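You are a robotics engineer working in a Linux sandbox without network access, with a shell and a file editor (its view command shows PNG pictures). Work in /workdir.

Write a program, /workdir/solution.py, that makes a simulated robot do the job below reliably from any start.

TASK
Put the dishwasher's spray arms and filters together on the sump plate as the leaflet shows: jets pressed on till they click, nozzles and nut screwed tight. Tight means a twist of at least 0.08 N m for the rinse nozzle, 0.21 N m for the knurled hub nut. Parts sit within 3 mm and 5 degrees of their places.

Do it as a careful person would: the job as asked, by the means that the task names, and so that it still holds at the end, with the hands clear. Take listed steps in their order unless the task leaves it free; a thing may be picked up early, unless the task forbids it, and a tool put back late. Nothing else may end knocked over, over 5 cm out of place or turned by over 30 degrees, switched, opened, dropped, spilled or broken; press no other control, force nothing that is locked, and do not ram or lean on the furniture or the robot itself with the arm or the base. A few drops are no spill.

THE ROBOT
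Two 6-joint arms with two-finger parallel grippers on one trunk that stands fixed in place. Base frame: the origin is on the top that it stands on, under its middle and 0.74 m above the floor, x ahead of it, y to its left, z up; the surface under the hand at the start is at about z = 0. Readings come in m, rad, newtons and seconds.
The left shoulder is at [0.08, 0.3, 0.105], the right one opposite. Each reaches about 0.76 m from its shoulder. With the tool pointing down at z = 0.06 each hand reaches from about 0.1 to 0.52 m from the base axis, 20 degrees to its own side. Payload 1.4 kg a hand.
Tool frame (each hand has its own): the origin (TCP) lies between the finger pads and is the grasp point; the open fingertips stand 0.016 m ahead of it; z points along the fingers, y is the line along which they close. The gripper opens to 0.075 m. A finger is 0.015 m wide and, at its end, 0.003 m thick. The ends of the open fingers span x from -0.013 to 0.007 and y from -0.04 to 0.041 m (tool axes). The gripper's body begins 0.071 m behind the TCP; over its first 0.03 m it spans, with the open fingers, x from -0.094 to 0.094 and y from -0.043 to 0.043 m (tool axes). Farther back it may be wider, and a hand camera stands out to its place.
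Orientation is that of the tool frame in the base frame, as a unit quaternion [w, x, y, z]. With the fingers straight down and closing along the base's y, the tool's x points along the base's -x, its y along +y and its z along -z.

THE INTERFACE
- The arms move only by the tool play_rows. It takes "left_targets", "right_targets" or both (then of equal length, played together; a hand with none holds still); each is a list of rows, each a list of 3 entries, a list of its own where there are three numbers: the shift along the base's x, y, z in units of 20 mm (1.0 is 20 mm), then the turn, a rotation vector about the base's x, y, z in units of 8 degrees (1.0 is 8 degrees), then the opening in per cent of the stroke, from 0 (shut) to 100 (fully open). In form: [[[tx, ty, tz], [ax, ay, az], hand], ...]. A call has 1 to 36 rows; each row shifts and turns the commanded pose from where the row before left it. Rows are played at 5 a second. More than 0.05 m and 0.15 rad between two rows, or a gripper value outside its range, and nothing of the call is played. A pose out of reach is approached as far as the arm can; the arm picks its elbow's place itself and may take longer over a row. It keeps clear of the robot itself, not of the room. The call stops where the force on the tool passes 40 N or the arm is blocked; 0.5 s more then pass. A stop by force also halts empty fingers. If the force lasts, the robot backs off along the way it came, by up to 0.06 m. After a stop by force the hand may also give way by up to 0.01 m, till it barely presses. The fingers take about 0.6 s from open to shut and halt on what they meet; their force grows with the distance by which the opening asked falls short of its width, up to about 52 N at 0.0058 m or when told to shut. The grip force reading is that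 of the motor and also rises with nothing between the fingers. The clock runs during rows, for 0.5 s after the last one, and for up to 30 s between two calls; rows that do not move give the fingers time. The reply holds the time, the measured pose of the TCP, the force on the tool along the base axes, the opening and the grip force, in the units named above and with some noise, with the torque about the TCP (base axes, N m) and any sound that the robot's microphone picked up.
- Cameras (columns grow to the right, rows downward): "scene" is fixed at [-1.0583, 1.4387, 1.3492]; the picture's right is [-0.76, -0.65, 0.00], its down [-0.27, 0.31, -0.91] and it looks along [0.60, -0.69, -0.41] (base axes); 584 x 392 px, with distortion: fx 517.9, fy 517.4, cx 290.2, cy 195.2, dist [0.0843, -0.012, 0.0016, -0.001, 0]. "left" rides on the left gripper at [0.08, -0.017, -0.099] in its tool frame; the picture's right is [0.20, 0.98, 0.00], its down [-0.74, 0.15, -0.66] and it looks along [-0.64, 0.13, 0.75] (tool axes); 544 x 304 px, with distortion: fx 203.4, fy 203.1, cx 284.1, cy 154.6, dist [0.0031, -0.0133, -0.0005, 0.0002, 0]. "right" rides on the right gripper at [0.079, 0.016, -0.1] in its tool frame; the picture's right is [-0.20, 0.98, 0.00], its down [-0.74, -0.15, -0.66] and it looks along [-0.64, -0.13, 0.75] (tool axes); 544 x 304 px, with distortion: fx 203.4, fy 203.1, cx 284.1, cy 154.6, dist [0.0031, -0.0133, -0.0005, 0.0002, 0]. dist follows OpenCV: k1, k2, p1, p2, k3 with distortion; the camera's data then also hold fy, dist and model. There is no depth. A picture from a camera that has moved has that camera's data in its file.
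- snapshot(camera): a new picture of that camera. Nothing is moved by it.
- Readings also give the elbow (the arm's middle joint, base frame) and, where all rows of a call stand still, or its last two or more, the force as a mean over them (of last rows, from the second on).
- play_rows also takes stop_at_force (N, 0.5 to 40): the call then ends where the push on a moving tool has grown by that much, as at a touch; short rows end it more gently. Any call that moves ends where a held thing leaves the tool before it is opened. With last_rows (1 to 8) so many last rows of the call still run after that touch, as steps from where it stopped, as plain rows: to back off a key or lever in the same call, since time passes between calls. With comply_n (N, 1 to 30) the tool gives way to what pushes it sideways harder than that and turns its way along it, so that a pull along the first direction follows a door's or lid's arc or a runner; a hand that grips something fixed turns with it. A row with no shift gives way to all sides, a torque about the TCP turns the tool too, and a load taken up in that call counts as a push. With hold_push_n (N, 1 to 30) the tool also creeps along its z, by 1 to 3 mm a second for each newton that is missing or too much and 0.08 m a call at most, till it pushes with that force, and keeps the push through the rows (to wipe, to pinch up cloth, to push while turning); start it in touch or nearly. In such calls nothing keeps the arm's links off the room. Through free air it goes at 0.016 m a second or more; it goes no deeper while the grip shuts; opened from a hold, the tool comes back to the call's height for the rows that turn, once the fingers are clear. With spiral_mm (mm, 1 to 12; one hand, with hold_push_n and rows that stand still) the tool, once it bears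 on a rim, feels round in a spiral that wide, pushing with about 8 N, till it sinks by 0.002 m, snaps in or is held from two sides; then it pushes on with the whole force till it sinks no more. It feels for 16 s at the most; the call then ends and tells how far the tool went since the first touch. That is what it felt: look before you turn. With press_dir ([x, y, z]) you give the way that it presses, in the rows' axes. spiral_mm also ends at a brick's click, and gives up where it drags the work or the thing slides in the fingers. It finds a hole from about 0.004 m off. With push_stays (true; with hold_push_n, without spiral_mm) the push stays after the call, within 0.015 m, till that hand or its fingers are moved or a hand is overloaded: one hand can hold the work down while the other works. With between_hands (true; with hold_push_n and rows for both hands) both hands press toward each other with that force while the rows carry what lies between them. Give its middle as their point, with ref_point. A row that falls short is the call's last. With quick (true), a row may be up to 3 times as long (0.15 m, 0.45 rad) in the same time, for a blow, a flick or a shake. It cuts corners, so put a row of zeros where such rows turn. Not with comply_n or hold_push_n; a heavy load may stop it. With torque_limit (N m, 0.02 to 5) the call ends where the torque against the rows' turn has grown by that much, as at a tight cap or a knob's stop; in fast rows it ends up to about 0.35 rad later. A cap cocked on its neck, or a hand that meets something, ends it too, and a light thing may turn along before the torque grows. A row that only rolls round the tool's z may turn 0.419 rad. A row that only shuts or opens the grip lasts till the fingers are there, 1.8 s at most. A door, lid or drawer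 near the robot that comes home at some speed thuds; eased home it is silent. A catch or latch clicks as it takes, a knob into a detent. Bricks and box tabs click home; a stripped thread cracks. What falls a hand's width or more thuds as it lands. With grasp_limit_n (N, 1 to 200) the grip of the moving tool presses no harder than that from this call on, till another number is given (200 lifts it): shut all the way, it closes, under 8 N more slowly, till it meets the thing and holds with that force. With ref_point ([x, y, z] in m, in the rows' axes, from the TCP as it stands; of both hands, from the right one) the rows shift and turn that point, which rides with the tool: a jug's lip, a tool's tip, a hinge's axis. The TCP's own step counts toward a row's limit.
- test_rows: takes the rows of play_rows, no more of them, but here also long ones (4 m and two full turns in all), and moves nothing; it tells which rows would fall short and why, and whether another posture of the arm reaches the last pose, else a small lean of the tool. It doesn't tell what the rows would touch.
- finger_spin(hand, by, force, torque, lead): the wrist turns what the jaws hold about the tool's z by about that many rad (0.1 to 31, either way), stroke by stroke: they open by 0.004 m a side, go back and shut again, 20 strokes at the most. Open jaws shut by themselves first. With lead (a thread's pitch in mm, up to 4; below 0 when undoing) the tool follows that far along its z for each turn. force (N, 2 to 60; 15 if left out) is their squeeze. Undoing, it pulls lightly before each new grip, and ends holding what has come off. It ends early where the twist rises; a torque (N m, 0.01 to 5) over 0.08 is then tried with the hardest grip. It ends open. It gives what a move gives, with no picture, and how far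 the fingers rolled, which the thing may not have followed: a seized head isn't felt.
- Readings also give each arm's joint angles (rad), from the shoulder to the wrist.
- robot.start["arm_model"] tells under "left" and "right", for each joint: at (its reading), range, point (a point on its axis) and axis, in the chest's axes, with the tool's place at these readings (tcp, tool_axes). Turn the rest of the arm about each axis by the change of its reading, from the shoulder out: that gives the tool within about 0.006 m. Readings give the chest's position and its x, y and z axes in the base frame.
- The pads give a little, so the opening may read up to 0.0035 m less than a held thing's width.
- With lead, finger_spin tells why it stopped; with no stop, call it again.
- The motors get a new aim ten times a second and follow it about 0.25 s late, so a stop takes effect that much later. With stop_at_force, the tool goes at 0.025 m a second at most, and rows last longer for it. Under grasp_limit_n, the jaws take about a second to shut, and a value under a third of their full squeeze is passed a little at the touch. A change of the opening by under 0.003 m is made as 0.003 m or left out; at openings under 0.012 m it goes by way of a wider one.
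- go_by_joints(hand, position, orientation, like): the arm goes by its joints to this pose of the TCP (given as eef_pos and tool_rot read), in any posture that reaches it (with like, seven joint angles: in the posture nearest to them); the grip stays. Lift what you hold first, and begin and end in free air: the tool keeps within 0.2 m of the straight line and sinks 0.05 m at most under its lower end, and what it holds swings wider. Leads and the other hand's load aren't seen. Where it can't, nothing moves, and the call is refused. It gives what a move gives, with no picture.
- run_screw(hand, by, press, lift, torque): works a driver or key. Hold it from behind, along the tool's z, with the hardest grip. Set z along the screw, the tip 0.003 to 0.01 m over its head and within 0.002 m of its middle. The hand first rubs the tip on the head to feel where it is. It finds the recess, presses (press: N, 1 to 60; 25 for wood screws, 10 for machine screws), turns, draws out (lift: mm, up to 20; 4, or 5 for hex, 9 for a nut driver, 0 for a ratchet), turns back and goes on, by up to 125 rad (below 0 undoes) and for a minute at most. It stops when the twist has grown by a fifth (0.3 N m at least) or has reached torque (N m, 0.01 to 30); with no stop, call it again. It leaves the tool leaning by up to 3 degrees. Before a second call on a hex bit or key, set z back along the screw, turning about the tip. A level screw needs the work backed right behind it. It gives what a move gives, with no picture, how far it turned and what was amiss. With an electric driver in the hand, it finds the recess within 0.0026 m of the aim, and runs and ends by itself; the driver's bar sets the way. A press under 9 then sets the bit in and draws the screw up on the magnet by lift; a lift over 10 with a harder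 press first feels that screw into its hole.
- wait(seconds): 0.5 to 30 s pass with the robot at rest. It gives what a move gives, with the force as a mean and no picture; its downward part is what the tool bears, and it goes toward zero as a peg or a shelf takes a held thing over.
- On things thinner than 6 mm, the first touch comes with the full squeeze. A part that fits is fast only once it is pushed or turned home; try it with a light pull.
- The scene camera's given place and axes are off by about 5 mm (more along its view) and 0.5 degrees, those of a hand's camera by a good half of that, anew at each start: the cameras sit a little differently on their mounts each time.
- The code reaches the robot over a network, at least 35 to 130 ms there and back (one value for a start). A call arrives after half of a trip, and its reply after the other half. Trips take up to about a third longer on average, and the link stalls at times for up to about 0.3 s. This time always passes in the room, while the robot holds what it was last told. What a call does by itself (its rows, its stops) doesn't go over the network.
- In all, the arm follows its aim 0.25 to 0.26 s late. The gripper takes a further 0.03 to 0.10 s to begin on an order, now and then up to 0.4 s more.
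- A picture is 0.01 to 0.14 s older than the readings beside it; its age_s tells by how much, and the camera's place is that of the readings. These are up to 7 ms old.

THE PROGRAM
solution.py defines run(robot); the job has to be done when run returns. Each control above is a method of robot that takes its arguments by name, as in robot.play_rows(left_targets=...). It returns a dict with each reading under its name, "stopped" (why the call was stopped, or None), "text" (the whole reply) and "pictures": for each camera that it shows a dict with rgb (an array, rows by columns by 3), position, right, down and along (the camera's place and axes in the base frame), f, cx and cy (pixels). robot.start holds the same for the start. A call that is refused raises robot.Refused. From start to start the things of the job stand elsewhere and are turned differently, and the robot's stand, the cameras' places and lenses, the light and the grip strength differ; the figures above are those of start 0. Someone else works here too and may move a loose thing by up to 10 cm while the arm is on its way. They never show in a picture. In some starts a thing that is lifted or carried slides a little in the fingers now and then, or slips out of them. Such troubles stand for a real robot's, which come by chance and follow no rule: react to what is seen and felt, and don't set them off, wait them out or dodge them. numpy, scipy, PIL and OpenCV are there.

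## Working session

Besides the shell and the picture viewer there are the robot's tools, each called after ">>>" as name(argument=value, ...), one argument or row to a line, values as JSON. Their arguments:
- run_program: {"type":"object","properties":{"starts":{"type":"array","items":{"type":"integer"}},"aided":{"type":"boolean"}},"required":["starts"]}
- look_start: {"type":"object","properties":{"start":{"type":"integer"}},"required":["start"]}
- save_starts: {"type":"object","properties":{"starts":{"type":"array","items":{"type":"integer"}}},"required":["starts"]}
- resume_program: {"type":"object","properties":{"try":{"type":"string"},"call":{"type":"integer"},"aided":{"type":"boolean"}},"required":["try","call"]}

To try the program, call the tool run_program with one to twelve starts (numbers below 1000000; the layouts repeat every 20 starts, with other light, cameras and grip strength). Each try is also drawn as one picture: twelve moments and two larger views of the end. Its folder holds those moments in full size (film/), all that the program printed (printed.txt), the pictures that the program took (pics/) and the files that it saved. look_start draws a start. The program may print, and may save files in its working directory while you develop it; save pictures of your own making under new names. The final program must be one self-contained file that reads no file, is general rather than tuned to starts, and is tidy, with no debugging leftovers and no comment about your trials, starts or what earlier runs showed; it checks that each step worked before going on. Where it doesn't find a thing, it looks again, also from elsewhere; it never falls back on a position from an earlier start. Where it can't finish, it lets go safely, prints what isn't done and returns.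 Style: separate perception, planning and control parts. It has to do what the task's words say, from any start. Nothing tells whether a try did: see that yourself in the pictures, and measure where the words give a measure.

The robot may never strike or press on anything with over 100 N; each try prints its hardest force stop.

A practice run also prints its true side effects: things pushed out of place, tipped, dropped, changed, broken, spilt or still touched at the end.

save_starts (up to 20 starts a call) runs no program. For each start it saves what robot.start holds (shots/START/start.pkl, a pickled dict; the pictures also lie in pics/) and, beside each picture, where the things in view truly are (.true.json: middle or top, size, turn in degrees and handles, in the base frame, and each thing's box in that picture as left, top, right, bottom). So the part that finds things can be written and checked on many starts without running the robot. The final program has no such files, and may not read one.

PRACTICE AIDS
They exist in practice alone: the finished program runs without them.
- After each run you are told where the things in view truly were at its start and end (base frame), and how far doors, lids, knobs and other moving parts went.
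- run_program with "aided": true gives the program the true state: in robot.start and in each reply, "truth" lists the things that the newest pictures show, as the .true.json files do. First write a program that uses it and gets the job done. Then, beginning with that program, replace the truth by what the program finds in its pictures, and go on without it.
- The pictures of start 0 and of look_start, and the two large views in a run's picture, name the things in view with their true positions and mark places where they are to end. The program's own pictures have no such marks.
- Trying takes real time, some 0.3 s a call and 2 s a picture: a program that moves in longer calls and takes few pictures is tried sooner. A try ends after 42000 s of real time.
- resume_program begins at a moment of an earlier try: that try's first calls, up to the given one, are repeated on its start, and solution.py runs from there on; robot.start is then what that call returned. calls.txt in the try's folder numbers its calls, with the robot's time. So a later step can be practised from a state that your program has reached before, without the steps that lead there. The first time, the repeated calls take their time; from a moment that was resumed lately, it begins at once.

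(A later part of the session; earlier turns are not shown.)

```bash
cd /workdir && cat solution.py && cat dev/drops.py && cat dev/wrap.py && wc -l src/*
```

```text
import sys; sys.path.insert(0,'/workdir/dev')
from drops import *
def run(robot): harness(robot,resume=(25,555,18),body=series(12,[.55,.7,.4,.85,.62]))
"""dev: forced drops"""
from wrap import *
def drop(job,seat,share,seed,tilt=0):
    """takes a part, carries it some of the way and opens the hand"""
    rnd=np.random.default_rng(seed); ins=Fitting.insert
    def insert(f):
        arm=f.arm; arm.lift(28); path=[arm.posture]+f.station.planner.path(arm.hand,arm.posture_for(f._holding(seat.entry+12),None))
        s=np.r_[0,np.cumsum(length(np.diff(path,axis=0)))]; at=share*s[-1]
        end=np.array([np.interp(at,s,c) for c in np.transpose(path)])
        arm.travel([p for p,x in zip(path[1:],s[1:]) if x<at]+[end])
        if tilt:
            for _ in range(30):
                goal=turned(shifted(arm.tool,15*UP),f.part.place,rotation([0,0,rnd.uniform(0,7)])@[tilt*DEG,0,0])
                if arm.hand.posture_for(goal)[1]>3*DEG and f.station.planner.clearance(arm.hand,goal[None],arm.hand.gap,loaded=True)[0]>8 and f.station.can_go(arm,goal): f.station.go(arm,goal); break
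        dbg.say('DROP',f.part.shape.name,'at',f.part.place.round())
        arm.open(f.grip.width+4); arm.open(f.grip.width+4); f.scene.lose(f.part); raise Dropped()
    Fitting.insert=insert
    try: job.persist(job.fill,seat)
    except Dropped: pass
    finally: Fitting.insert=ins
class Dropped(Exception): pass
def series(index,shares,tilts=None,seed=0):
    def body(job):
        seat=job.seats[index]
        for k,share in enumerate(shares): drop(job,seat,share,seed+k,tilts[k] if tilts else 0)
        job.persist(job.fill,seat); job.persist(job.fasten,seat)
    return body
"""dev harness: runs sol.run with tracing"""
import sys; sys.path.insert(0,'/workdir/dev')
import dbg
from dbg import *
import sol, traceback, os
def harness(robot,resume=None,body=None):
    rec=Rec(robot); out=open('trace.txt','w'); looks=[]; t0=time.process_time()
    call=lambda: rec.first+len(rec.log)-1
    def now():
        for n,k,r in rec.log[::-1]:
            if 't' in r: return r['t']
    def say(*a): print('[%d %.0fs]'%(call(),now()),*a,file=out,flush=True)
    dbg.say=say
    def truth(thing):
        for n,k,r in rec.log[:-8:-1]:
            T=[t for t in r.get('truth',[]) if t['name']==thing.shape.name]
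            if T:
                t=min(T,key=lambda t:length(np.array(t['centre'][:2])*1e3-thing.place[:2]))
                return '(true %s z%s yaw %s tilt %s)'%(np.array(t['centre'][:2])*1e3,np.array(t['foot_top_z'])*1e3,t['yaw'],t['tilt'])
        return ''
    def patch(cls,name,after=None,before=None):
        f0=getattr(cls,name)
        def f(self,*a,**k):
            if before: before(self,*a,**k)
            try: r=f0(self,*a,**k)
            except Trouble as e:
                if not getattr(e,'said',0) and not isinstance(e,Snug): say('  TROUBLE in',name,':',e); e.said=1
                raise
            if after: after(self,r,*a,**k)
            return r
        setattr(cls,name,f)
    def note(sc,r,pic,hand,*a,**k):
        if looks and looks[-1][0]==call(): looks.pop()
        looks.append((call(),hand.side,hand.camera.pose(),hand.tool.pose(),hand.gap,[(t.shape.name,t.pose(),t.fit,t.seen) for t in sc.things]))
    patch(Scene,'observe',note)
    st={}
    def rb(sc,pic,hand,thing,*a,**k): st['r']=(thing.pose(),thing.fit)
    def ra(sc,r,pic,hand,thing,*a,**k):
        note(sc,r,pic,hand)
        if thing.fit!=st['r'][1]: say('  reconsidered',thing.shape.name,'%.2f->%.2f'%(st['r'][1],thing.fit),untwist(inverse(st['r'][0])@thing.pose())*[1,1,1,57,57,57])
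    patch(Scene,'reconsider',ra,rb)
    def heard(l,r,*a,**k):
        s=[x[:150] for x in sounds(l.reply) if x and 'torque grew' not in x and 'stops so far' not in x.lower()]
        if s: say('  robot:',s)
    patch(Link,'play',heard)
    F=lambda f:'fit %.2f/%.2f on %.2f/%.2f'%(f.part.fit,f.part.seen,f.seat.on.fit,f.seat.on.seen)
    rel=lambda f:untwist(inverse(f.seat.pose())@f.part.pose())*[1,1,1,57,57,57]
    patch(Station,'find_base',lambda s,r,arm,thing,*a,**k:say('base',arm.side,thing.shape.name,thing.place,'%.2f'%thing.fit))
    patch(sol,'identify',lambda sc,r,views,things,fallen:say('identify',len(views),'views:',' '.join('%s(%d,%d)'%(t.shape.name.split()[-1][:3],*t.place[:2])+fallen*(' middle %s tilt %.0f rating %s %s'%(transform(t.pose(),t.shape.height/2*UP).round(),tilt_of(t.pose())/DEG,st.get('rating'),truth(t))) if t in sc.things else t.shape.name+' MISSING '+truth(t) for t in things)),
          lambda sc,views,things,fallen:fallen and dbg._P(open('views_%d.pkl'%call(),'wb')).dump((sc,views,things,[r.get('truth',[]) for n,k,r in rec.log[-8:]])))
    patch(Find,'enter',lambda f,r,*a:st.update(rating='%.2f%s'%(f.rating,'F'*f.fallen)))
    patch(Fitting,'set_down',lambda f,r:f.held and say(' set down at',f.part.place.round(),'tilt %.0f lean %.0f'%(tilt_of(f.part.pose())/DEG,tilt_of(f.arm.tool)/DEG),truth(f.part)))
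    patch(Fitting,'__init__',lambda f,r,*a:say(' plan',f.plan.side,'cost %.1f lean %.0f take %.0f fit %.0f swing %.0f'%(f.plan.cost,f.plan.lean/DEG,wrap(f.plan.taking)/DEG,wrap(f.plan.fitting or 0)/DEG,f.plan.swing/DEG),'from',f.part.place.round()))
    patch(Fitting,'_check_part',lambda f,r:st.setdefault('c',[]).append('%.2f/%.2f'%(f.part.fit,f.part.seen)))
    patch(Fitting,'_look_at_grip',lambda f,r:st.setdefault('c',[]).append('grip'))
    def sb(s,pic,arm,seat): st['sp']=(seat.part.fit,seat.part.seen,seat.misalignment)
    def sa(s,r,pic,arm,seat):
        note(s.scene,r,pic,arm.hand)
        if st['sp'][0]<.33 or st['sp'][1]<.1: say('  spray scan',r,'%.2f/%.2f %.1f -> %.2f/%.2f %.1f'%(*st['sp'][:2],st['sp'][2]/DEG,seat.part.fit,seat.part.seen,seat.misalignment/DEG),truth(seat.part))
    patch(Station,'shows_spray_arm',sa,sb)
    patch(Fitting,'take',lambda f,r:say(' took',st.pop('c',0),'gap %.1f'%f.arm.hand.gap,'fit %.2f'%f.part.fit,'in hand',transform(inverse(f.arm.tool),f.part.place)))
    patch(Fitting,'_hover',lambda f,r,rise,aim:say(' aim',np.array(aim)[:2],'at',rel(f)[:5],F(f),truth(f.part),truth(f.seat.on)))
    patch(Fitting,'_felt_rise',lambda f,r:say('  felt rise %.1f'%r,truth(f.part)))
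    patch(Fitting,'_feel_round',None,lambda f,rise,aim:say('  feel round at %.1f'%rise))
    patch(Fitting,'_deepen',None,lambda f,d:say('  lowered False, deepen %.1f'%d) if sys._getframe(2).f_code.co_name=='_pass' else 0)
    patch(Fitting,'press',lambda f,r:say(' pressed',st.get('F'),truth(f.part)))
    patch(Arm,'follow',lambda a,r,goals,force=0,*x,**k:st.update(F=max(force,st.get('F',0))))
    patch(Fitting,'_stroke',lambda f,r,*a:st.setdefault('s',[]).append('%d/%.2f/%s'%(f._angle/DEG,f.arm.twist,truth(f.seat.on).split('yaw ')[-1].split('.')[0] if f.seat.carrier else '')))
    patch(Fitting,'screw',lambda f,r:say(' tight %.2f'%r,'after %.0f'%(f.seat.turned/DEG),' '.join(st.pop('s',[])),truth(f.part)))
    patch(Fitting,'confirm',lambda f,r:say(' placed',rel(f),F(f),'support',untwist(f.seat.on.local)[3:]/DEG,truth(f.part),truth(f.seat.on) if f.seat.carrier else ''))
    for n in ('insert','let_go'): patch(Fitting,n)
    def step(job,seat,what):
        if seat.part and (what=='fill' or seat.fastened) or what=='fasten' and not seat.part: return
        st.clear(); n=save_state(job,rec) if not os.path.exists('state_%d.pkl'%call()) else call()
        say('STEP',job.seats.index(seat),seat.shape.name,what,'cpu %.0f'%(time.process_time()-t0))
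    patch(Job,'fill',None,lambda j,s:step(j,s,'fill')); patch(Job,'fasten',None,lambda j,s:step(j,s,'fasten'))
    patch(Job,'nudge',lambda j,r,seat,plan:say(' nudged to %.1f'%(seat.misalignment/DEG),'fit %.2f'%seat.part.fit,truth(seat.part)),lambda j,seat,plan:say(' nudge',seat.shape.name,'%.1f'%(seat.misalignment/DEG),plan.side,'lean %.0f'%(plan.lean/DEG)))
    patch(Job,'inspect',lambda j,r:say('inspected',[round(s.misalignment/DEG,1) for s in j.spray_seats],' '.join('%.2f'%s.part.fit for s in j.seats)))
    class Stop(Exception): pass
    seek0=Station.seek
    def seek(*a,**k):
        try: return seek0(*a,**k)
        except Trouble as e: raise Stop(str(e))
    Station.seek=seek
    patch(Job,'align'); patch(Station,'go')
    try:
        if resume:
            job=load_state(*resume[:2],rec,*resume[2:]); job.station.link.robot=rec; open('first.txt','w').write(str(resume[1]))
            job.station.spray_seats=job.spray_seats
            for seat in job.seats: seat.stops=getattr(seat,'stops',[])
            if body: return body(job)
            Station.survey=lambda *a:None; sol.Job=lambda robot:job
        sol.run(rec)
    except Stop as e: say('STOP',e); print('dev stop:',e)
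    except Exception: say('CRASH',traceback.format_exc()); raise
    finally:
        say('END cpu %.0f'%(time.process_time()-t0)); rec.save(); pickle.dump(looks,open('looks.pkl','wb'))
   101 src/10_geometry.py
    70 src/15_kinematics.py
   250 src/20_shapes.py
    98 src/30_picture.py
   330 src/40_scene.py
   216 src/50_finder.py
   304 src/60_planner.py
   183 src/70_control.py
   131 src/80_station.py
   347 src/85_fitting.py
   210 src/90_job.py
  2240 total
```

>>> resume_program(
  try="025_start18",
  call=555,
  aided=true,
)

```text
start 18: the program crashed; ended at 1216 s after 178 calls; force stops 0; side effects: none; picture: runs/028_start18/film.png
truly, at the start (base frame, m): sump plate middle [0.333, -0.023, 0.07], turned -91.0 degrees; filter cup middle [0.45, 0.345, 0.025], turned -90.0 degrees; filter cup middle [0.445, -0.335, 0.025], turned -90.0 degrees; overflow pipe middle [0.445, -0.402, 0.051], turned -90.0 degrees; bearing bush middle [0.388, 0.368, 0.01], turned -90.0 degrees; wash arm middle [0.35, 0.228, 0.017], turned 0.0 degrees; spacer sleeve middle [0.388, 0.308, 0.016], turned -90.0 degrees; rinse arm middle [0.35, -0.265, 0.015], turned 0.0 degrees; top collar middle [0.381, -0.35, 0.008], turned -177.0 degrees; knurled hub nut middle [0.36, -0.404, 0.012], turned -90.0 degrees; wash jet middle [0.242, 0.37, 0.013], turned -90.0 degrees; wash jet middle [0.242, 0.315, 0.013], turned -90.0 degrees; wash jet middle [0.288, 0.37, 0.013], turned -90.0 degrees; wash jet middle [0.288, 0.315, 0.013], turned -90.0 degrees; wash jet middle [0.334, 0.37, 0.013], turned -90.0 degrees; wash jet middle [0.374, 0.272, 0.013], turned -179.0 degrees
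truly, at the end (base frame, m): sump plate middle [0.333, -0.023, 0.07], turned -91.0 degrees; filter cup middle [0.298, 0.05, 0.029], turned -103.0 degrees; filter cup middle [0.296, -0.095, 0.029], turned -89.0 degrees; overflow pipe middle [0.388, -0.156, 0.055], turned -52.0 degrees; bearing bush middle [0.333, -0.023, 0.058], turned -134.0 degrees; wash arm middle [0.333, -0.023, 0.077], turned -79.0 degrees; spacer sleeve middle [0.333, -0.023, 0.094], turned -126.0 degrees; rinse arm middle [0.308, -0.137, 0.019], turned 24.0 degrees; top collar middle [0.381, -0.349, 0.008], turned -177.0 degrees; knurled hub nut middle [0.36, -0.403, 0.012], turned -90.0 degrees; wash jet middle [0.341, -0.067, 0.092], turned 180.0 degrees; wash jet middle [0.348, -0.1, 0.092], turned -168.0 degrees; wash jet middle [0.312, 0.086, 0.09], turned -128.0 degrees; wash jet middle [0.354, -0.132, 0.09], turned -133.0 degrees; wash jet middle [0.318, 0.054, 0.09], turned -140.0 degrees; wash jet middle [0.324, 0.022, 0.09], turned 163.0 degrees
Trying again, because the fingers did not get hold of the rinse arm.
Trying again, because the rinse arm is not where it was.
Trying again, because no hand can bring a rinse arm to its seat.
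Trying again, because no hand can bring a rinse arm to its seat.
Trying again, because the fingers did not get hold of the rinse arm.
Trying again, because the rinse arm is not where it was.
Traceback (most recent call last):
  File "solution.py", line 3, in run
    def run(robot): harness(robot,resume=(25,555,18),body=series(12,[.55,.7,.4,.85,.62]))
                    ~~~~~~~^^^^^^^^^^^^^^^^^^^^^^^^^^^^^^^^^^^^^^^^^^^^^^^^^^^^^^^^^^^^^^
  File "/workdir/dev/wrap.py", line 91, in harness
    if body: return body(job)
                    ~~~~^^^^^
  File "/workdir/dev/drops.py", line 25, in body
    for k,share in enumerate(shares): drop(job,seat,share,seed+k,tilts[k] if tilts else 0)
                                      ~~~~^^^^^^^^^^^^^^^^^^^^^^^^^^^^^^^^^^^^^^^^^^^^^^^^
  File "/workdir/dev/drops.py", line 18, in drop
    try: job.persist(job.fill,seat)
         ~~~~~~~~~~~^^^^^^^^^^^^^^^
  File "/workdir/dev/sol.py", line 2079, in persist
    return step(seat)
  File "/workdir/dev/wrap.py", line 25, in f
    try: r=f0(self,*a,**k)
           ~~^^^^^^^^^^^^^
  File "/workdir/dev/sol.py", line 2125, in fill
    fitting = Fitting(self.station, self.choose(plans, 'bring a %s to its seat' % seat.shape.name), seat)
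                                    ~~~~~~~~~~~^^^^^^^^^^^^^^^^^^^^^^^^^^^^^^^^^^^^^^^^^^^^^^^^^^^
  File "/workdir/dev/sol.py", line 2099, in choose
    raise Trouble('no hand can ' + purpose)
sol.Trouble: no hand can bring a rinse arm to its seat
```

```bash
cd /workdir && cat src/50_finder.py src/80_station.py
```

```text
# ======================================================================== perception: finding things

class View:
    """A picture of what lies within the radius of a point, searched for shapes that rest on the floor."""

    TILE = 120.     # within so wide a square a shape's outline changes little
    LARGE = 40.     # a shape that reaches farther from its middle is sought more coarsely

    def __init__(self, picture, hand, centre, radius):
        self.scene, self.picture, self.hand, self.centre, self.radius = hand.scene, picture, hand, centre, radius
        self._camera, self._tool = (inverse(hand.base.pose()) @ frame.pose() for frame in (hand.camera, hand.tool))
        self._fingers = hand.fingers.shape

    @property
    def camera(self):
        return self.hand.base.pose() @ self._camera

    @property
    def fingers(self):
        return self._fingers, self.hand.base.pose() @ self._tool

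    def shows(self, points):
        points = transform(inverse(self.camera), points)
        return self.picture.contains(self.picture.project(points)) & (length(points[..., :2]) < 1.6 * points[..., 2])

    def _outline(self, shape, where, pivot, count):
        """Some of the edges that the shape shows at this pose, and its coloured patch, from the pivot."""
        eye = transform(inverse(where), self.camera[:3, 3])
        edges = shape.edges(eye)
        edges = edges[~shape.hides(eye, edges[:, :3] - eye)]
        edges = edges[np.linspace(0, len(edges) - 1, min(count, len(edges))).astype(int)]
        outline = transform(where, edges[:, :3]) - pivot, edges[:, 3:] @ where[:3, :3].T, transform(where, shape.patch) - pivot
        return [each.astype(np.float32) for each in outline]

    def _scores(self, outline, colour, places, yaws, level):
        """How well an outline matches, with its pivot at each of these places and turned by each of the yaws."""
        view = inverse(self.camera)
        turns = np.swapaxes(view[:3, :3] @ Rotation.from_rotvec(yaws[:, None] * UP).as_matrix(), 1, 2).astype(np.float32)
        origins = transform(view, places)[:, None].astype(np.float32)
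        points, stretches, patch = (each @ turns for each in outline)
        pixels = self.picture.project(points + origins)
        along = self.picture.project(points + origins + .2 * stretches) - pixels
        matches = self.picture.support(pixels, along[..., ::-1] * [1, -1], level).mean(1)
        return matches * (.25 + .75 * self.picture.has_colour(self.picture.project(patch + origins), colour).mean(1))

    def _sweep(self, shape, rest, span, period, places):
        """Scores the shape at places that lie close together, in all its turns: rows of score, place and turn."""
        large, centre = span > self.LARGE, places.mean(0)
        bearings = np.arctan2(*(np.vstack([places, centre]) - self.camera[:3, 3]).T[1::-1])
        swing = (bearings[:-1] - bearings[-1]) * (not large)
        for yaw in np.arange(0, period, np.clip(5 / span, 4 * DEG, 20 * DEG)):
            outline = self._outline(shape, upright(*centre, yaw) @ rest, centre, 90 if large else 50)
            yield np.c_[self._scores(outline, shape.colour, places, swing, 1 + large), places, yaw + swing]

    def polish(self, shape, where):
        """The best pose near a rough one, at the same height and tilt."""
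        outline, best = self._outline(shape, where, where[:3, 3], 150), np.r_[where[:3, 3], 0]
        span = length(outline[0][:, :2]).max()
        size = np.array([1, 1, 0, bool(shape.period or tilt_of(where) > .1) / span]) * (4 if span > self.LARGE else 1.5)
        for level, scale in ((1, 1), (1, .6), (0, .4), (0, .2)):
            trials = best + self.scene.random.standard_normal((120, 4)) * size * scale
            best = trials[np.argsort(-self._scores(outline, shape.colour, trials[:, :3], trials[:, 3], level))[:6]].mean(0)
        return moved(where, best[:3] - where[:3, 3], best[3] * UP)

    def rate(self, shape, where, screens=()):
        """How well, from about 0 to 1, the shape matches at this pose, and how much of it can be seen there."""
        sight = Sight(self.picture, self.camera, shape, where, [self.fingers, *screens])
        patch = transform(where, shape.patch)
        patch = patch[self.shows(patch) & ~self.fingers[0].hides(*Sight.rays(self.camera, self.fingers[1], patch))]
        colours = self.picture.has_colour(self.picture.project(transform(inverse(self.camera), patch)), shape.colour)
        return sight.match(self.picture, sight.points) * min(1, .2 + colours.sum() / max(len(colours), 1)), sight.share

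    def find(self, shape, count, tilt=0.):
        """The likeliest poses of the shape, if it rests at this tilt."""
        rest, period = shape.lying(tilt), 2 * np.pi if tilt else shape.period or 1e-3
        span = length(transform(rest, shape.points)[:, :2]).max()
        steps = np.arange(-self.radius, self.radius + 1, 7. if span > self.LARGE else 2.)
        places = np.stack(np.meshgrid(steps, steps, 0), -1).reshape(-1, 3)
        places = self.scene.floor(self.centre + places[length(places) <= self.radius]) * [1, 1, shape not in FLOORS]
        places = places[self.shows(places + shape.height / 2 * UP)]
        if shape.colour != 'grey':
            patch = transform(rest, shape.patch[::2]) * (UP if period > 2 else 1)
            pixels = self.picture.project(transform(inverse(self.camera), places[:, None] + patch))
            places = places[self.picture.has_colour(pixels, shape.colour).mean(1) > .3]
        tiles = np.floor((places - self.centre) / self.TILE + .5) @ [100, 1, 0]
        grid = np.vstack([np.zeros((0, 5))] + [rows[rows[:, 0] > .08] for tile in np.unique(tiles)
                                               for rows in self._sweep(shape, rest, span, period, places[tiles == tile])])
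        found = []
        while len(grid) and len(found) < count:
            best = grid[grid[:, 0].argmax(), 1:]
            found.append(self.polish(shape, upright(*best) @ rest))
            turned = np.abs(wrap(grid[:, 4] - best[3], period)) * span
            grid = grid[np.maximum(length(grid[:, 1:4] - best[:3]), turned) > min(span, 16)]
        return found


def triangulate(shape, where, first, views, screens):
    """The pose that best matches all views, from one that the first view shows but for its distance and slant."""
    middle = transform(where, shape.height / 2 * UP)
    ray = (first.camera[:3, 3] - middle) / length(first.camera[:3, 3] - middle)
    along, size = np.outer(ray, ray), min(shape.reach + 15, 60) / 60
    mean, covariance = np.r_[10 * size * ray, 0, 0, 0], np.zeros((6, 6))
    covariance[:3, :3] = (4 ** 2 * np.eye(3) + 18 ** 2 * along) * size ** 2
    covariance[3:, 3:] = (12 ** 2 * np.eye(3) - 11 ** 2 * along) * DEG ** 2
    for level in (1 + int(size > .8), 1, 0):
        sights = [Sight(view.picture, view.camera, shape, where, [view.fingers, *screens]) for view in views]
        for count in (600, 300, 300):
            trials, scores = first.scene.random.multivariate_normal(mean, covariance, count), np.zeros(count)
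            for view, sight in zip(views, sights):
                every = slice(0, None, 1 + len(sight.points) // 100)
                points = transform(where, sight.own_points[every])
                points = points + trials[:, None, :3] + np.cross(trials[:, None, 3:], points - middle)
                pixels = view.picture.project(transform(inverse(view.camera), points))
                scores += view.picture.support(pixels, sight.normals[every], level) @ sight.weights[every] * every.step
            best = trials[np.argsort(-scores)[:15]]
            mean, covariance = best.mean(0), np.cov(best.T) + .15 * covariance
        where = pose(place=mean[:3]) @ turned(where, middle, mean[3:])
        middle, mean, covariance = middle + mean[:3], np.zeros(6), 2 * covariance
    return where


def overlaps(shape, where, other, there, depth=.5):
    """Whether two shapes at these poses would reach into each other by more than the depth."""
    if length(where[:3, 3] - there[:3, 3]) > np.hypot(shape.reach, shape.height) + np.hypot(other.reach, other.height):
        return False
    if length(where[:3, 3] - there[:3, 3]) < 8:
        return True
    inner = transform(inverse(there) @ where, np.vstack([shape.points * [.8, .8, 1], shape.patch]))
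    outer = transform(inverse(where) @ there, np.vstack([other.points * [.8, .8, 1], other.patch]))
    return min(other.distance(inner).min(), shape.distance(outer).min()) < -depth


def anchor(view, thing, unmoved):
    """Finds the plate or a tray in one picture, and by it the camera's place. Returns whether it is sure.

    A thing that is unmoved since the other hand saw it also tells how the two arms stand to each other.
    """
    scene, hand, shape = view.scene, view.hand, thing.shape
    others = [(other.shape, other.pose()) for other in scene.things if other.shape in FLOORS and other is not thing]
    poses = [where for where in view.find(shape, 10)
             if not any(overlaps(shape, where, *other) for other in others)]
    before, deviation, results = scene.remember(), spread((12, 12, .1), (.05, .05, 4)), []
    for where in sorted(poses, key=lambda where: -np.prod(view.rate(shape, where)))[:6]:
        miss = untwist(inverse(thing.pose()) @ where)
        if unmoved and length(miss[:2]) < 45 and abs(miss[5]) < 8 * DEG:
            scene.constrain(thing, hand.camera, deviation + spread((0, 0, 99), (99, 99, 0)), miss)
        else:
            scene.stand(thing, where, deviation, hand.camera)
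        for attempts in (2, 1):
            scene.observe(view.picture, hand, attempts)
        if thing.fit > .43 and thing.seen > .55:
            results.append((thing.fit * np.sqrt(thing.seen), scene.remember()))
        scene.recall(before)
    if results:
        scene.recall(max(results, key=lambda result: result[0])[1])
    return bool(results)


class Find:
    """A pose that a shape may have, rated over all the views that show it. It stands on the floor, or has fallen."""

    def __init__(self, shape, where, views, screens, fallen):
        self.shape, self.fallen, sightings = shape, fallen, []
        for view in views:
            if view.shows(transform(where, shape.patch)).any():
                there = view.polish(shape, where)
                match, share = view.rate(shape, there, screens)
                nearness = min(1, 330 / length(view.camera[:3, 3] - there[:3, 3]))
                sightings.append((match, (share * nearness) ** 2, there, view.hand))
        evidence = sum(weight for _, weight, *_ in sightings)
        self.rating = sum(match * weight for match, weight, *_ in sightings) / (evidence + .5) * (.85 if fallen else 1)
        *_, self.pose, self.hand = max(sightings, key=lambda each: each[0] * each[1], default=(where, None))

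    def enter(self, scene, thing):
        turn = min(15, 200 / self.shape.reach) * bool(self.shape.period)
        deviation = spread(2.5, 4) if self.fallen else spread((2.5, 2.5, .3), (.1, .1, turn + .01))
        scene.stand(thing, self.pose, deviation, self.hand.base)


def standing_finds(views, shape, count, known):
    poses = []
    for where in (where for view in views for where in view.find(shape, count + 5)):
        again = any(length(where[:3, 3] - there[:3, 3]) < 6 and
                    abs(wrap(yaw_of(where) - yaw_of(there), shape.period or 1e-3)) * shape.reach < 6 for there in poses)
        if not again and not any(overlaps(shape, where, *other) for other in known):
            poses.append(where)
    return [Find(shape, where, views, known, False) for where in poses]


def fallen_finds(views, shape, count, known):
    finds = []
    for view, tilt in product(views, resting_tilts(shape)):
        poses = sorted(view.find(shape, count + 7, tilt), key=lambda where: -np.prod(view.rate(shape, where, known)))
        for where in (triangulate(shape, where, view, views, known) for where in poses[:count + 2]):
            if transform(where, shape.points)[:, 2].min() > -4 and not any(overlaps(shape, where, *other, 4) for other in known):
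                finds.append(Find(shape, where, views, known, True))
    return finds


def identify(scene, views, things, may_have_fallen):
    """Enters into the scene those of the missing things that the views show, each at a place of its own."""
    known = [(thing.shape, thing.pose()) for thing in scene.things if thing.shape is not TRAY]
    shapes, finds, places = [thing.shape for thing in things], [], {}
    for shape in dict.fromkeys(shapes):
        finds += standing_finds(views, shape, shapes.count(shape), known)
        finds += fallen_finds(views, shape, shapes.count(shape), known) if may_have_fallen else []
    for find in sorted(finds, key=lambda find: -find.rating):
        best = next((best for best in places if overlaps(find.shape, find.pose, best.shape, best.pose)), find)
        places.setdefault(best, {}).setdefault(find.shape, find)
    places = list(places.values())
    ratings = np.array([[place[shape].rating if shape in place else 0 for place in places] for shape in shapes])
    for row, column in zip(*linear_sum_assignment(ratings, maximize=True)):
        if ratings[row, column] > .24:
            places[column][shapes[row]].enter(scene, things[row])


# ======================================================================== the job: looking and getting about

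SHIFTED = spread((6, 6, 0), (0, 0, 4))          # how far a thing may have been pushed on the table
TIPPED = spread((1, .5, 1), (.5, 4, 1))         # how far a spray arm may give way under a part
SLID = spread((3, .1, 3), (.3, 5, .3))          # how far a part may have slid between the pads


class Station:
    """The two arms, and what they know of the things on the table."""

    MIDDLE = np.array([310., 0, 0])     # of the table between the two arms

    def __init__(self, robot):
        self.scene = Scene(robot.start)
        self.link, self.planner = Link(robot, self.scene), Planner(self.scene)
        self.arms = {side: Arm(self.link, side) for side in self.scene.hands}
        self.spray_seats = []
        for side, hand in self.scene.hands.items():
            self.scene.observe(Picture(robot.start['pictures'][side]), hand)

    def go(self, arm, goal):
        arm.travel(self.planner.path(arm.hand, arm.posture_for(goal, None)))
        if length(arm.tool[:3, 3] - goal[:3, 3]) > 20:
            raise Trouble('the %s arm did not get to its goal' % arm.side)

    def can_go(self, arm, goal):
        try:
            return bool(self.planner.path(arm.hand, arm.posture_for(goal, None)))
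        except Trouble:
            return False

    def park(self, arm):
        outward = np.sign(arm.kinematics.base[1])
        goal = tool_pose(arm.kinematics.base + [120, 150 * outward, 95], 50 * DEG * outward, 20 * DEG)
        if length(arm.tool[:3, 3] - goal[:3, 3]) > 30:
            self.go(arm, goal)

    def use(self, side):
        """One arm, once the other is out of its way."""
        self.park(self.arms['left' if side == 'right' else 'right'])
        return self.arms[side]

    def look(self, arm, attempts=1):
        picture = self.link.picture(arm.side)
        self.scene.observe(picture, arm.hand, attempts)
        return picture

    def shows(self, picture, arm, thing, deviation):
        """Whether the picture bears out that the thing is in its place, or within the deviation of it."""
        if thing.fit < .27:
            self.scene.reconsider(picture, arm.hand, thing, deviation)
        return thing.fit > .17

    def level(self, seat, turn=0., doubt=5.):
        """Takes the spray arm on this seat to lie level, and to have turned by about so much."""
        where = upright(*seat.local[:3, 3], yaw_of(seat.part.local) + turn)
        self.scene.put(seat.part, seat.on, where, spread(.3, (.3, .3, doubt)))

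    def shows_spray_arm(self, picture, arm, seat):
        """Whether the picture shows the spray arm on this seat, however far it has turned."""
        if seat.part.fit < .33 or not seat.part.seen:
            view, turns = View(picture, arm.hand, seat.part.place, 0), np.arange(-90, 90, 1.5) * DEG
            before, fit, where = self.scene.remember(), seat.part.fit * bool(seat.part.seen), seat.part.pose()
            matches = [view.rate(seat.shape, upright(*where[:3, 3], yaw_of(where) + turn)) for turn in turns]
            self.level(seat, turns[np.argmax([match * share ** .3 for match, share in matches] * np.cos(turns / 2))], 2.)
            self.scene.observe(picture, arm.hand, 2)
            if seat.part.fit < max(fit, .22) or not seat.part.seen:
                self.scene.recall(before)
        return seat.part.fit > .22 and seat.part.seen > 0

    def take_in(self, picture, arm):
        """Fits all that is known to a picture from afar. The spray arms may have been turned."""
        seats = [seat for seat in self.spray_seats if seat.part]
        for seat in seats:
            self.level(seat, doubt=2.)
        self.scene.observe(picture, arm.hand, 2)
        for seat in seats:
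            if seat.part.seen > .2:
                self.shows_spray_arm(picture, arm, seat)

    def tour(self, arm, point):
        """Pictures of a point, from one side after another."""
        if arm.opening:
            arm.open(arm.STROKE)
        for goal in self.planner.views(arm.hand, point):
            try:
                self.go(arm, goal)
            except Trouble:
                continue
            yield self.link.picture(arm.side)

    def find_base(self, arm, thing, centre, radius, unmoved=False):
        """Finds the plate or a tray, and checks it from a second side."""
        tour = self.tour(arm, centre)
        if not any(anchor(View(picture, arm.hand, centre, radius), thing, unmoved) for picture in islice(tour, 6)):
            raise Trouble('the %s is not to be found' % thing.shape.name)
        for picture in islice(tour, 1):
            self.scene.observe(picture, arm.hand, 2)

    def _views(self, centre, radius, count):
        arm, views = self.use('left' if centre[1] > 0 else 'right'), []
        for picture in islice(self.tour(arm, centre), count):
            self.take_in(picture, arm)
            views.append(View(picture, arm.hand, centre, radius))
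        return views

    def seek(self, things, spots, radius=130, may_have_fallen=True):
        """Looks for missing things around these spots first, and then all over the table."""
        elsewhere = [np.array([x, y, 0.]) for x in (220, 400) for y in range(-540, 541, 180)]
        elsewhere.sort(key=lambda point: length(np.array(spots) - point).min())
        for centres, radius, count in [(spots, radius, 4)] + [([point], 130, 3) for point in elsewhere]:
            views = [view for centre in centres for view in self._views(centre * [1, 1, 0], radius, count)]
            identify(self.scene, views, things, may_have_fallen)
            things = [thing for thing in things if thing not in self.scene.things]
            if not things:
                return
        raise Trouble('not to be found: ' + ', '.join(thing.shape.name for thing in things))

    def survey(self, plate, parts):
        """Finds the plate, the tray on either side of it, and the parts."""
        trays = []
        for side, outward in (('left', 1), ('right', -1)):
            arm = self.use(side)
            self.find_base(arm, plate, plate.place if trays else self.MIDDLE, 200, unmoved=bool(trays))
            trays.insert(0, Thing(self.scene, TRAY))
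            self.find_base(arm, trays[0], plate.place + [0, 310 * outward, 0], 150)
        self.seek(parts, [tray.place for tray in trays], 200, may_have_fallen=False)
        across = trays[1].place - trays[0].place
        self.planner.keep_out = LEAFLET, upright(*trays[0].place + across / 2, np.arctan2(-across[0], across[1]))
```

```bash
cd /workdir && cat src/90_job.py
```

```text
# ======================================================================== the job: the leaflet's steps

def leaflet(plate, wash_arm, rinse_arm):
    """The seats, in the order of the leaflet's steps.

    Jets and nozzles come in an order that leaves the hand room to lean and keeps the light rinse arm balanced.
    """
    def on_spindle(shape, z, yaw=0., **more):
        ledges = [top - z for top in (SPINDLE_TOP, SPINDLE_STEP) if top > z]
        return Seat(shape, plate, upright(0, 0, z, yaw), ledges, **more)

    wash, rinse = on_spindle(WASH_ARM, 64, 90 * DEG), on_spindle(RINSE_ARM, 106, 35 * DEG)
    inner, outer = NOZZLE_STUDS
    return [*(Seat(CUP, plate, upright(*place, 8), [12]) for place in SEATS),
            Seat(PIPE, plate, upright(*SOCKET, 8), [18]),
            on_spindle(BUSH, 52, low=8),
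            wash,
            *(Seat(JET, wash_arm, upright(side * x, 0, 17.6), [7.7], rest=1, low=1.5, carrier=wash)
              for side in (1, -1) for x in JET_STUDS[::-1]),
            on_spindle(SLEEVE, 82),
            rinse,
            *(Seat(NOZZLE, rinse_arm, upright(x, 0, 13.7), [7.7], rest=2, low=1.5, carrier=rinse)
              for x in (-inner, outer, -outer, inner)),
            on_spindle(COLLAR, 121),
            on_spindle(NUT, 129, rest=8, low=3)]


class Job:
    TRIES = 7
    TRUE = 1.3 * DEG    # how nearly a spray arm should point the right way

    def __init__(self, robot):
        self.station = Station(robot)
        self.scene, self.planner = self.station.scene, self.station.planner
        self.plate, wash_arm, rinse_arm = (Thing(self.scene, shape) for shape in (PLATE, WASH_ARM, RINSE_ARM))
        self.seats, self.plans_tried = leaflet(self.plate, wash_arm, rinse_arm), []
        self.parts = [{WASH_ARM: wash_arm, RINSE_ARM: rinse_arm}.get(seat.shape) or Thing(self.scene, seat.shape)
                      for seat in self.seats]
        self.spray_seats = self.station.spray_seats = [seat for seat in self.seats if seat.shape in SPRAY_ARMS]

    def persist(self, step, seat):
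        """Tries a step until it works; before each new try, what has gone missing is found again."""
        self.plans_tried = []
        for tries_left in reversed(range(self.TRIES)):
            try:
                self.find_missing()
                return step(seat)
            except Trouble as trouble:
                if not tries_left:
                    raise
                print('Trying again, because %s.' % trouble)
                if isinstance(trouble, Moved):
                    side = 'left' if self.plate.place[1] > 0 else 'right'
                    self.station.find_base(self.station.use(side), self.plate, self.plate.place, 130)

    def find_missing(self):
        for part in self.parts:
            if part not in self.scene.things:
                for seat in self.seats:
                    if seat.part is part:
                        seat.clear()
                self.station.seek([part], [part.place])

    def choose(self, plans, purpose):
        """The best of the plans; those like one that has failed count for less."""
        if not plans:
            raise Trouble('no hand can ' + purpose)
        self.plans_tried.append(min(plans, key=lambda plan: plan.cost + sum(map(plan.resembles, self.plans_tried))))
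        return self.plans_tried[-1]

    def stand_up(self, part, seat):
        """Moves a part that cannot be taken for its seat as it lies to a free spot, and finds it there."""
        fitting = Fitting(self.station, self.choose(self.planner.pickups(part), 'pick up the ' + part.shape.name), seat)
        try:
            fitting.take()
            fitting.set_down()
        finally:
            fitting.let_go()
        self.find_missing()

    def fill(self, seat):
        """Brings a part to the seat, unless one is on it already."""
        if seat.part:
            return
        if seat.carrier and abs(seat.carrier.misalignment) > 15 * DEG:
            self.align(seat.carrier)
        seated = [other.part for other in self.seats]
        parts = [part for part in self.parts if part.shape is seat.shape and part not in seated]
        plans = self.planner.bringings(parts, seat)
        if not plans:
            self.stand_up(parts[len(self.plans_tried) % len(parts)], seat)
            plans = self.planner.bringings(parts, seat)
        fitting = Fitting(self.station, self.choose(plans, 'bring a %s to its seat' % seat.shape.name), seat)
        try:
            fitting.take()
            fitting.insert()
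        except Trouble:
            fitting.set_down()
            raise
        finally:
            fitting.let_go()
        fitting.confirm()

    def fasten(self, seat):
        """Presses or screws the part on, with the hand that does it best."""
        self.fill(seat)
        if seat.fastened:
            return
        plan = self.choose(self.planner.fastenings(seat), 'fasten a %s' % seat.shape.name)
        fitting = Fitting(self.station, plan, seat)
        try:
            fitting.take()
            if seat.shape is JET:
                fitting.press()
            else:
                print('The %s is tight at %.2f N m.' % (seat.shape.name, fitting.screw()))
        finally:
            fitting.let_go()
        fitting.confirm()

    def align(self, seat):
        """Turns a spray arm until it points as the leaflet shows, with the fingers loosely around its last part."""
        ends = [other for other in self.seats if other.carrier is seat and other.fastened]
        ends = sorted(ends, key=lambda end: -abs(end.local[0, 3]))[:2]
        for _ in range(4 + int(abs(seat.misalignment) / (20 * DEG))):
            if abs(seat.misalignment) < self.TRUE or not ends:
                return
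            plans = self.planner.nudges(ends, seat.part.place, np.clip(seat.misalignment, -20 * DEG, 20 * DEG))
            if not plans:
                break
            self.nudge(seat, min(plans, key=lambda plan: plan.cost))
        if abs(seat.misalignment) > 3 * DEG:
            raise Trouble('the %s does not point the right way' % seat.shape.name)

    def nudge(self, seat, plan):
        arm, grip, cage = self.station.use(plan.side), GRIPS[plan.part.shape], 2 * plan.part.shape.reach + 2

        def around(rise=0.):
            return shifted(grip.tools(plan.part.pose(), plan.taking, plan.lean), rise * UP)

        arm.open(grip.opening)
        self.station.go(arm, around(30))
        if not self.station.shows_spray_arm(self.station.look(arm), arm, seat):
            raise Moved('the %s is not where it was' % seat.shape.name)
        try:
            arm.glide(around(20))
            self.station.look(arm)
            arm.glide(around(2))
            arm.settle(around(2), .8, 3)
            arm.open(cage)
            angle = np.clip(seat.misalignment, -20 * DEG, 20 * DEG)
            play = np.sign(angle) * (cage - grip.width) / 2.5 / abs(plan.part.local[0, 3])
            arm.follow([turned(around(2), seat.part.place, turn * UP)
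                        for turn in np.linspace(0, angle + play, int(abs(angle) / DEG) + 4)[1:]])
            self.station.level(seat, angle, 3.)
        finally:
            arm.open(grip.opening)
            arm.lift(25)
        self.station.look(arm, 2)

    def inspect(self):
        """Looks the work over from both sides. Notes how the spray arms point, and which parts are gone."""
        fits = {seat.part: [] for seat in self.seats}
        for side in self.station.arms:
            arm = self.station.use(side)
            for picture in islice(self.station.tour(arm, self.plate.place + 60 * UP), 2):
                self.station.take_in(picture, arm)
                for part in fits:
                    fits[part] += [part.fit] * (part.seen > .6)
        for seat in self.seats:
            if len(fits[seat.part]) > 1 and max(fits[seat.part]) < .12:
                self.scene.lose(seat.part)
                seat.clear()

    def assemble(self):
        self.station.survey(self.plate, self.parts)
        for round_ in range(5):
            for seat in (seat for seat in self.seats if not seat.fastened):
                if seat.shape in (SLEEVE, COLLAR):
                    self.persist(self.align, self.spray_seats[seat.shape is COLLAR])
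                self.persist(self.fill, seat)
                self.persist(self.fasten, seat)
            self.inspect()
            if all(seat.fastened for seat in self.seats):
                if all(abs(seat.misalignment) < self.TRUE * (1.2 + round_ / 2) for seat in self.spray_seats):
                    return
                for seat in self.spray_seats:
                    self.persist(self.align, seat)
        raise Trouble('the work does not stay as the leaflet shows')

    def withdraw(self):
        """Takes both hands clear of the work."""
        for arm in self.station.arms.values():
            try:
                self.station.park(arm)
            except Trouble as trouble:
                print('A hand stays where it is, because %s.' % trouble)


def run(robot):
    job = Job(robot)
    try:
        job.assemble()
        print('Everything is fitted.')
    except Trouble as trouble:
        print('Stopped, because %s.' % trouble)
        print('Not done:', ', '.join(seat.shape.name for seat in job.seats if not seat.fastened) or 'pointing the spray arms')
    job.withdraw()
```

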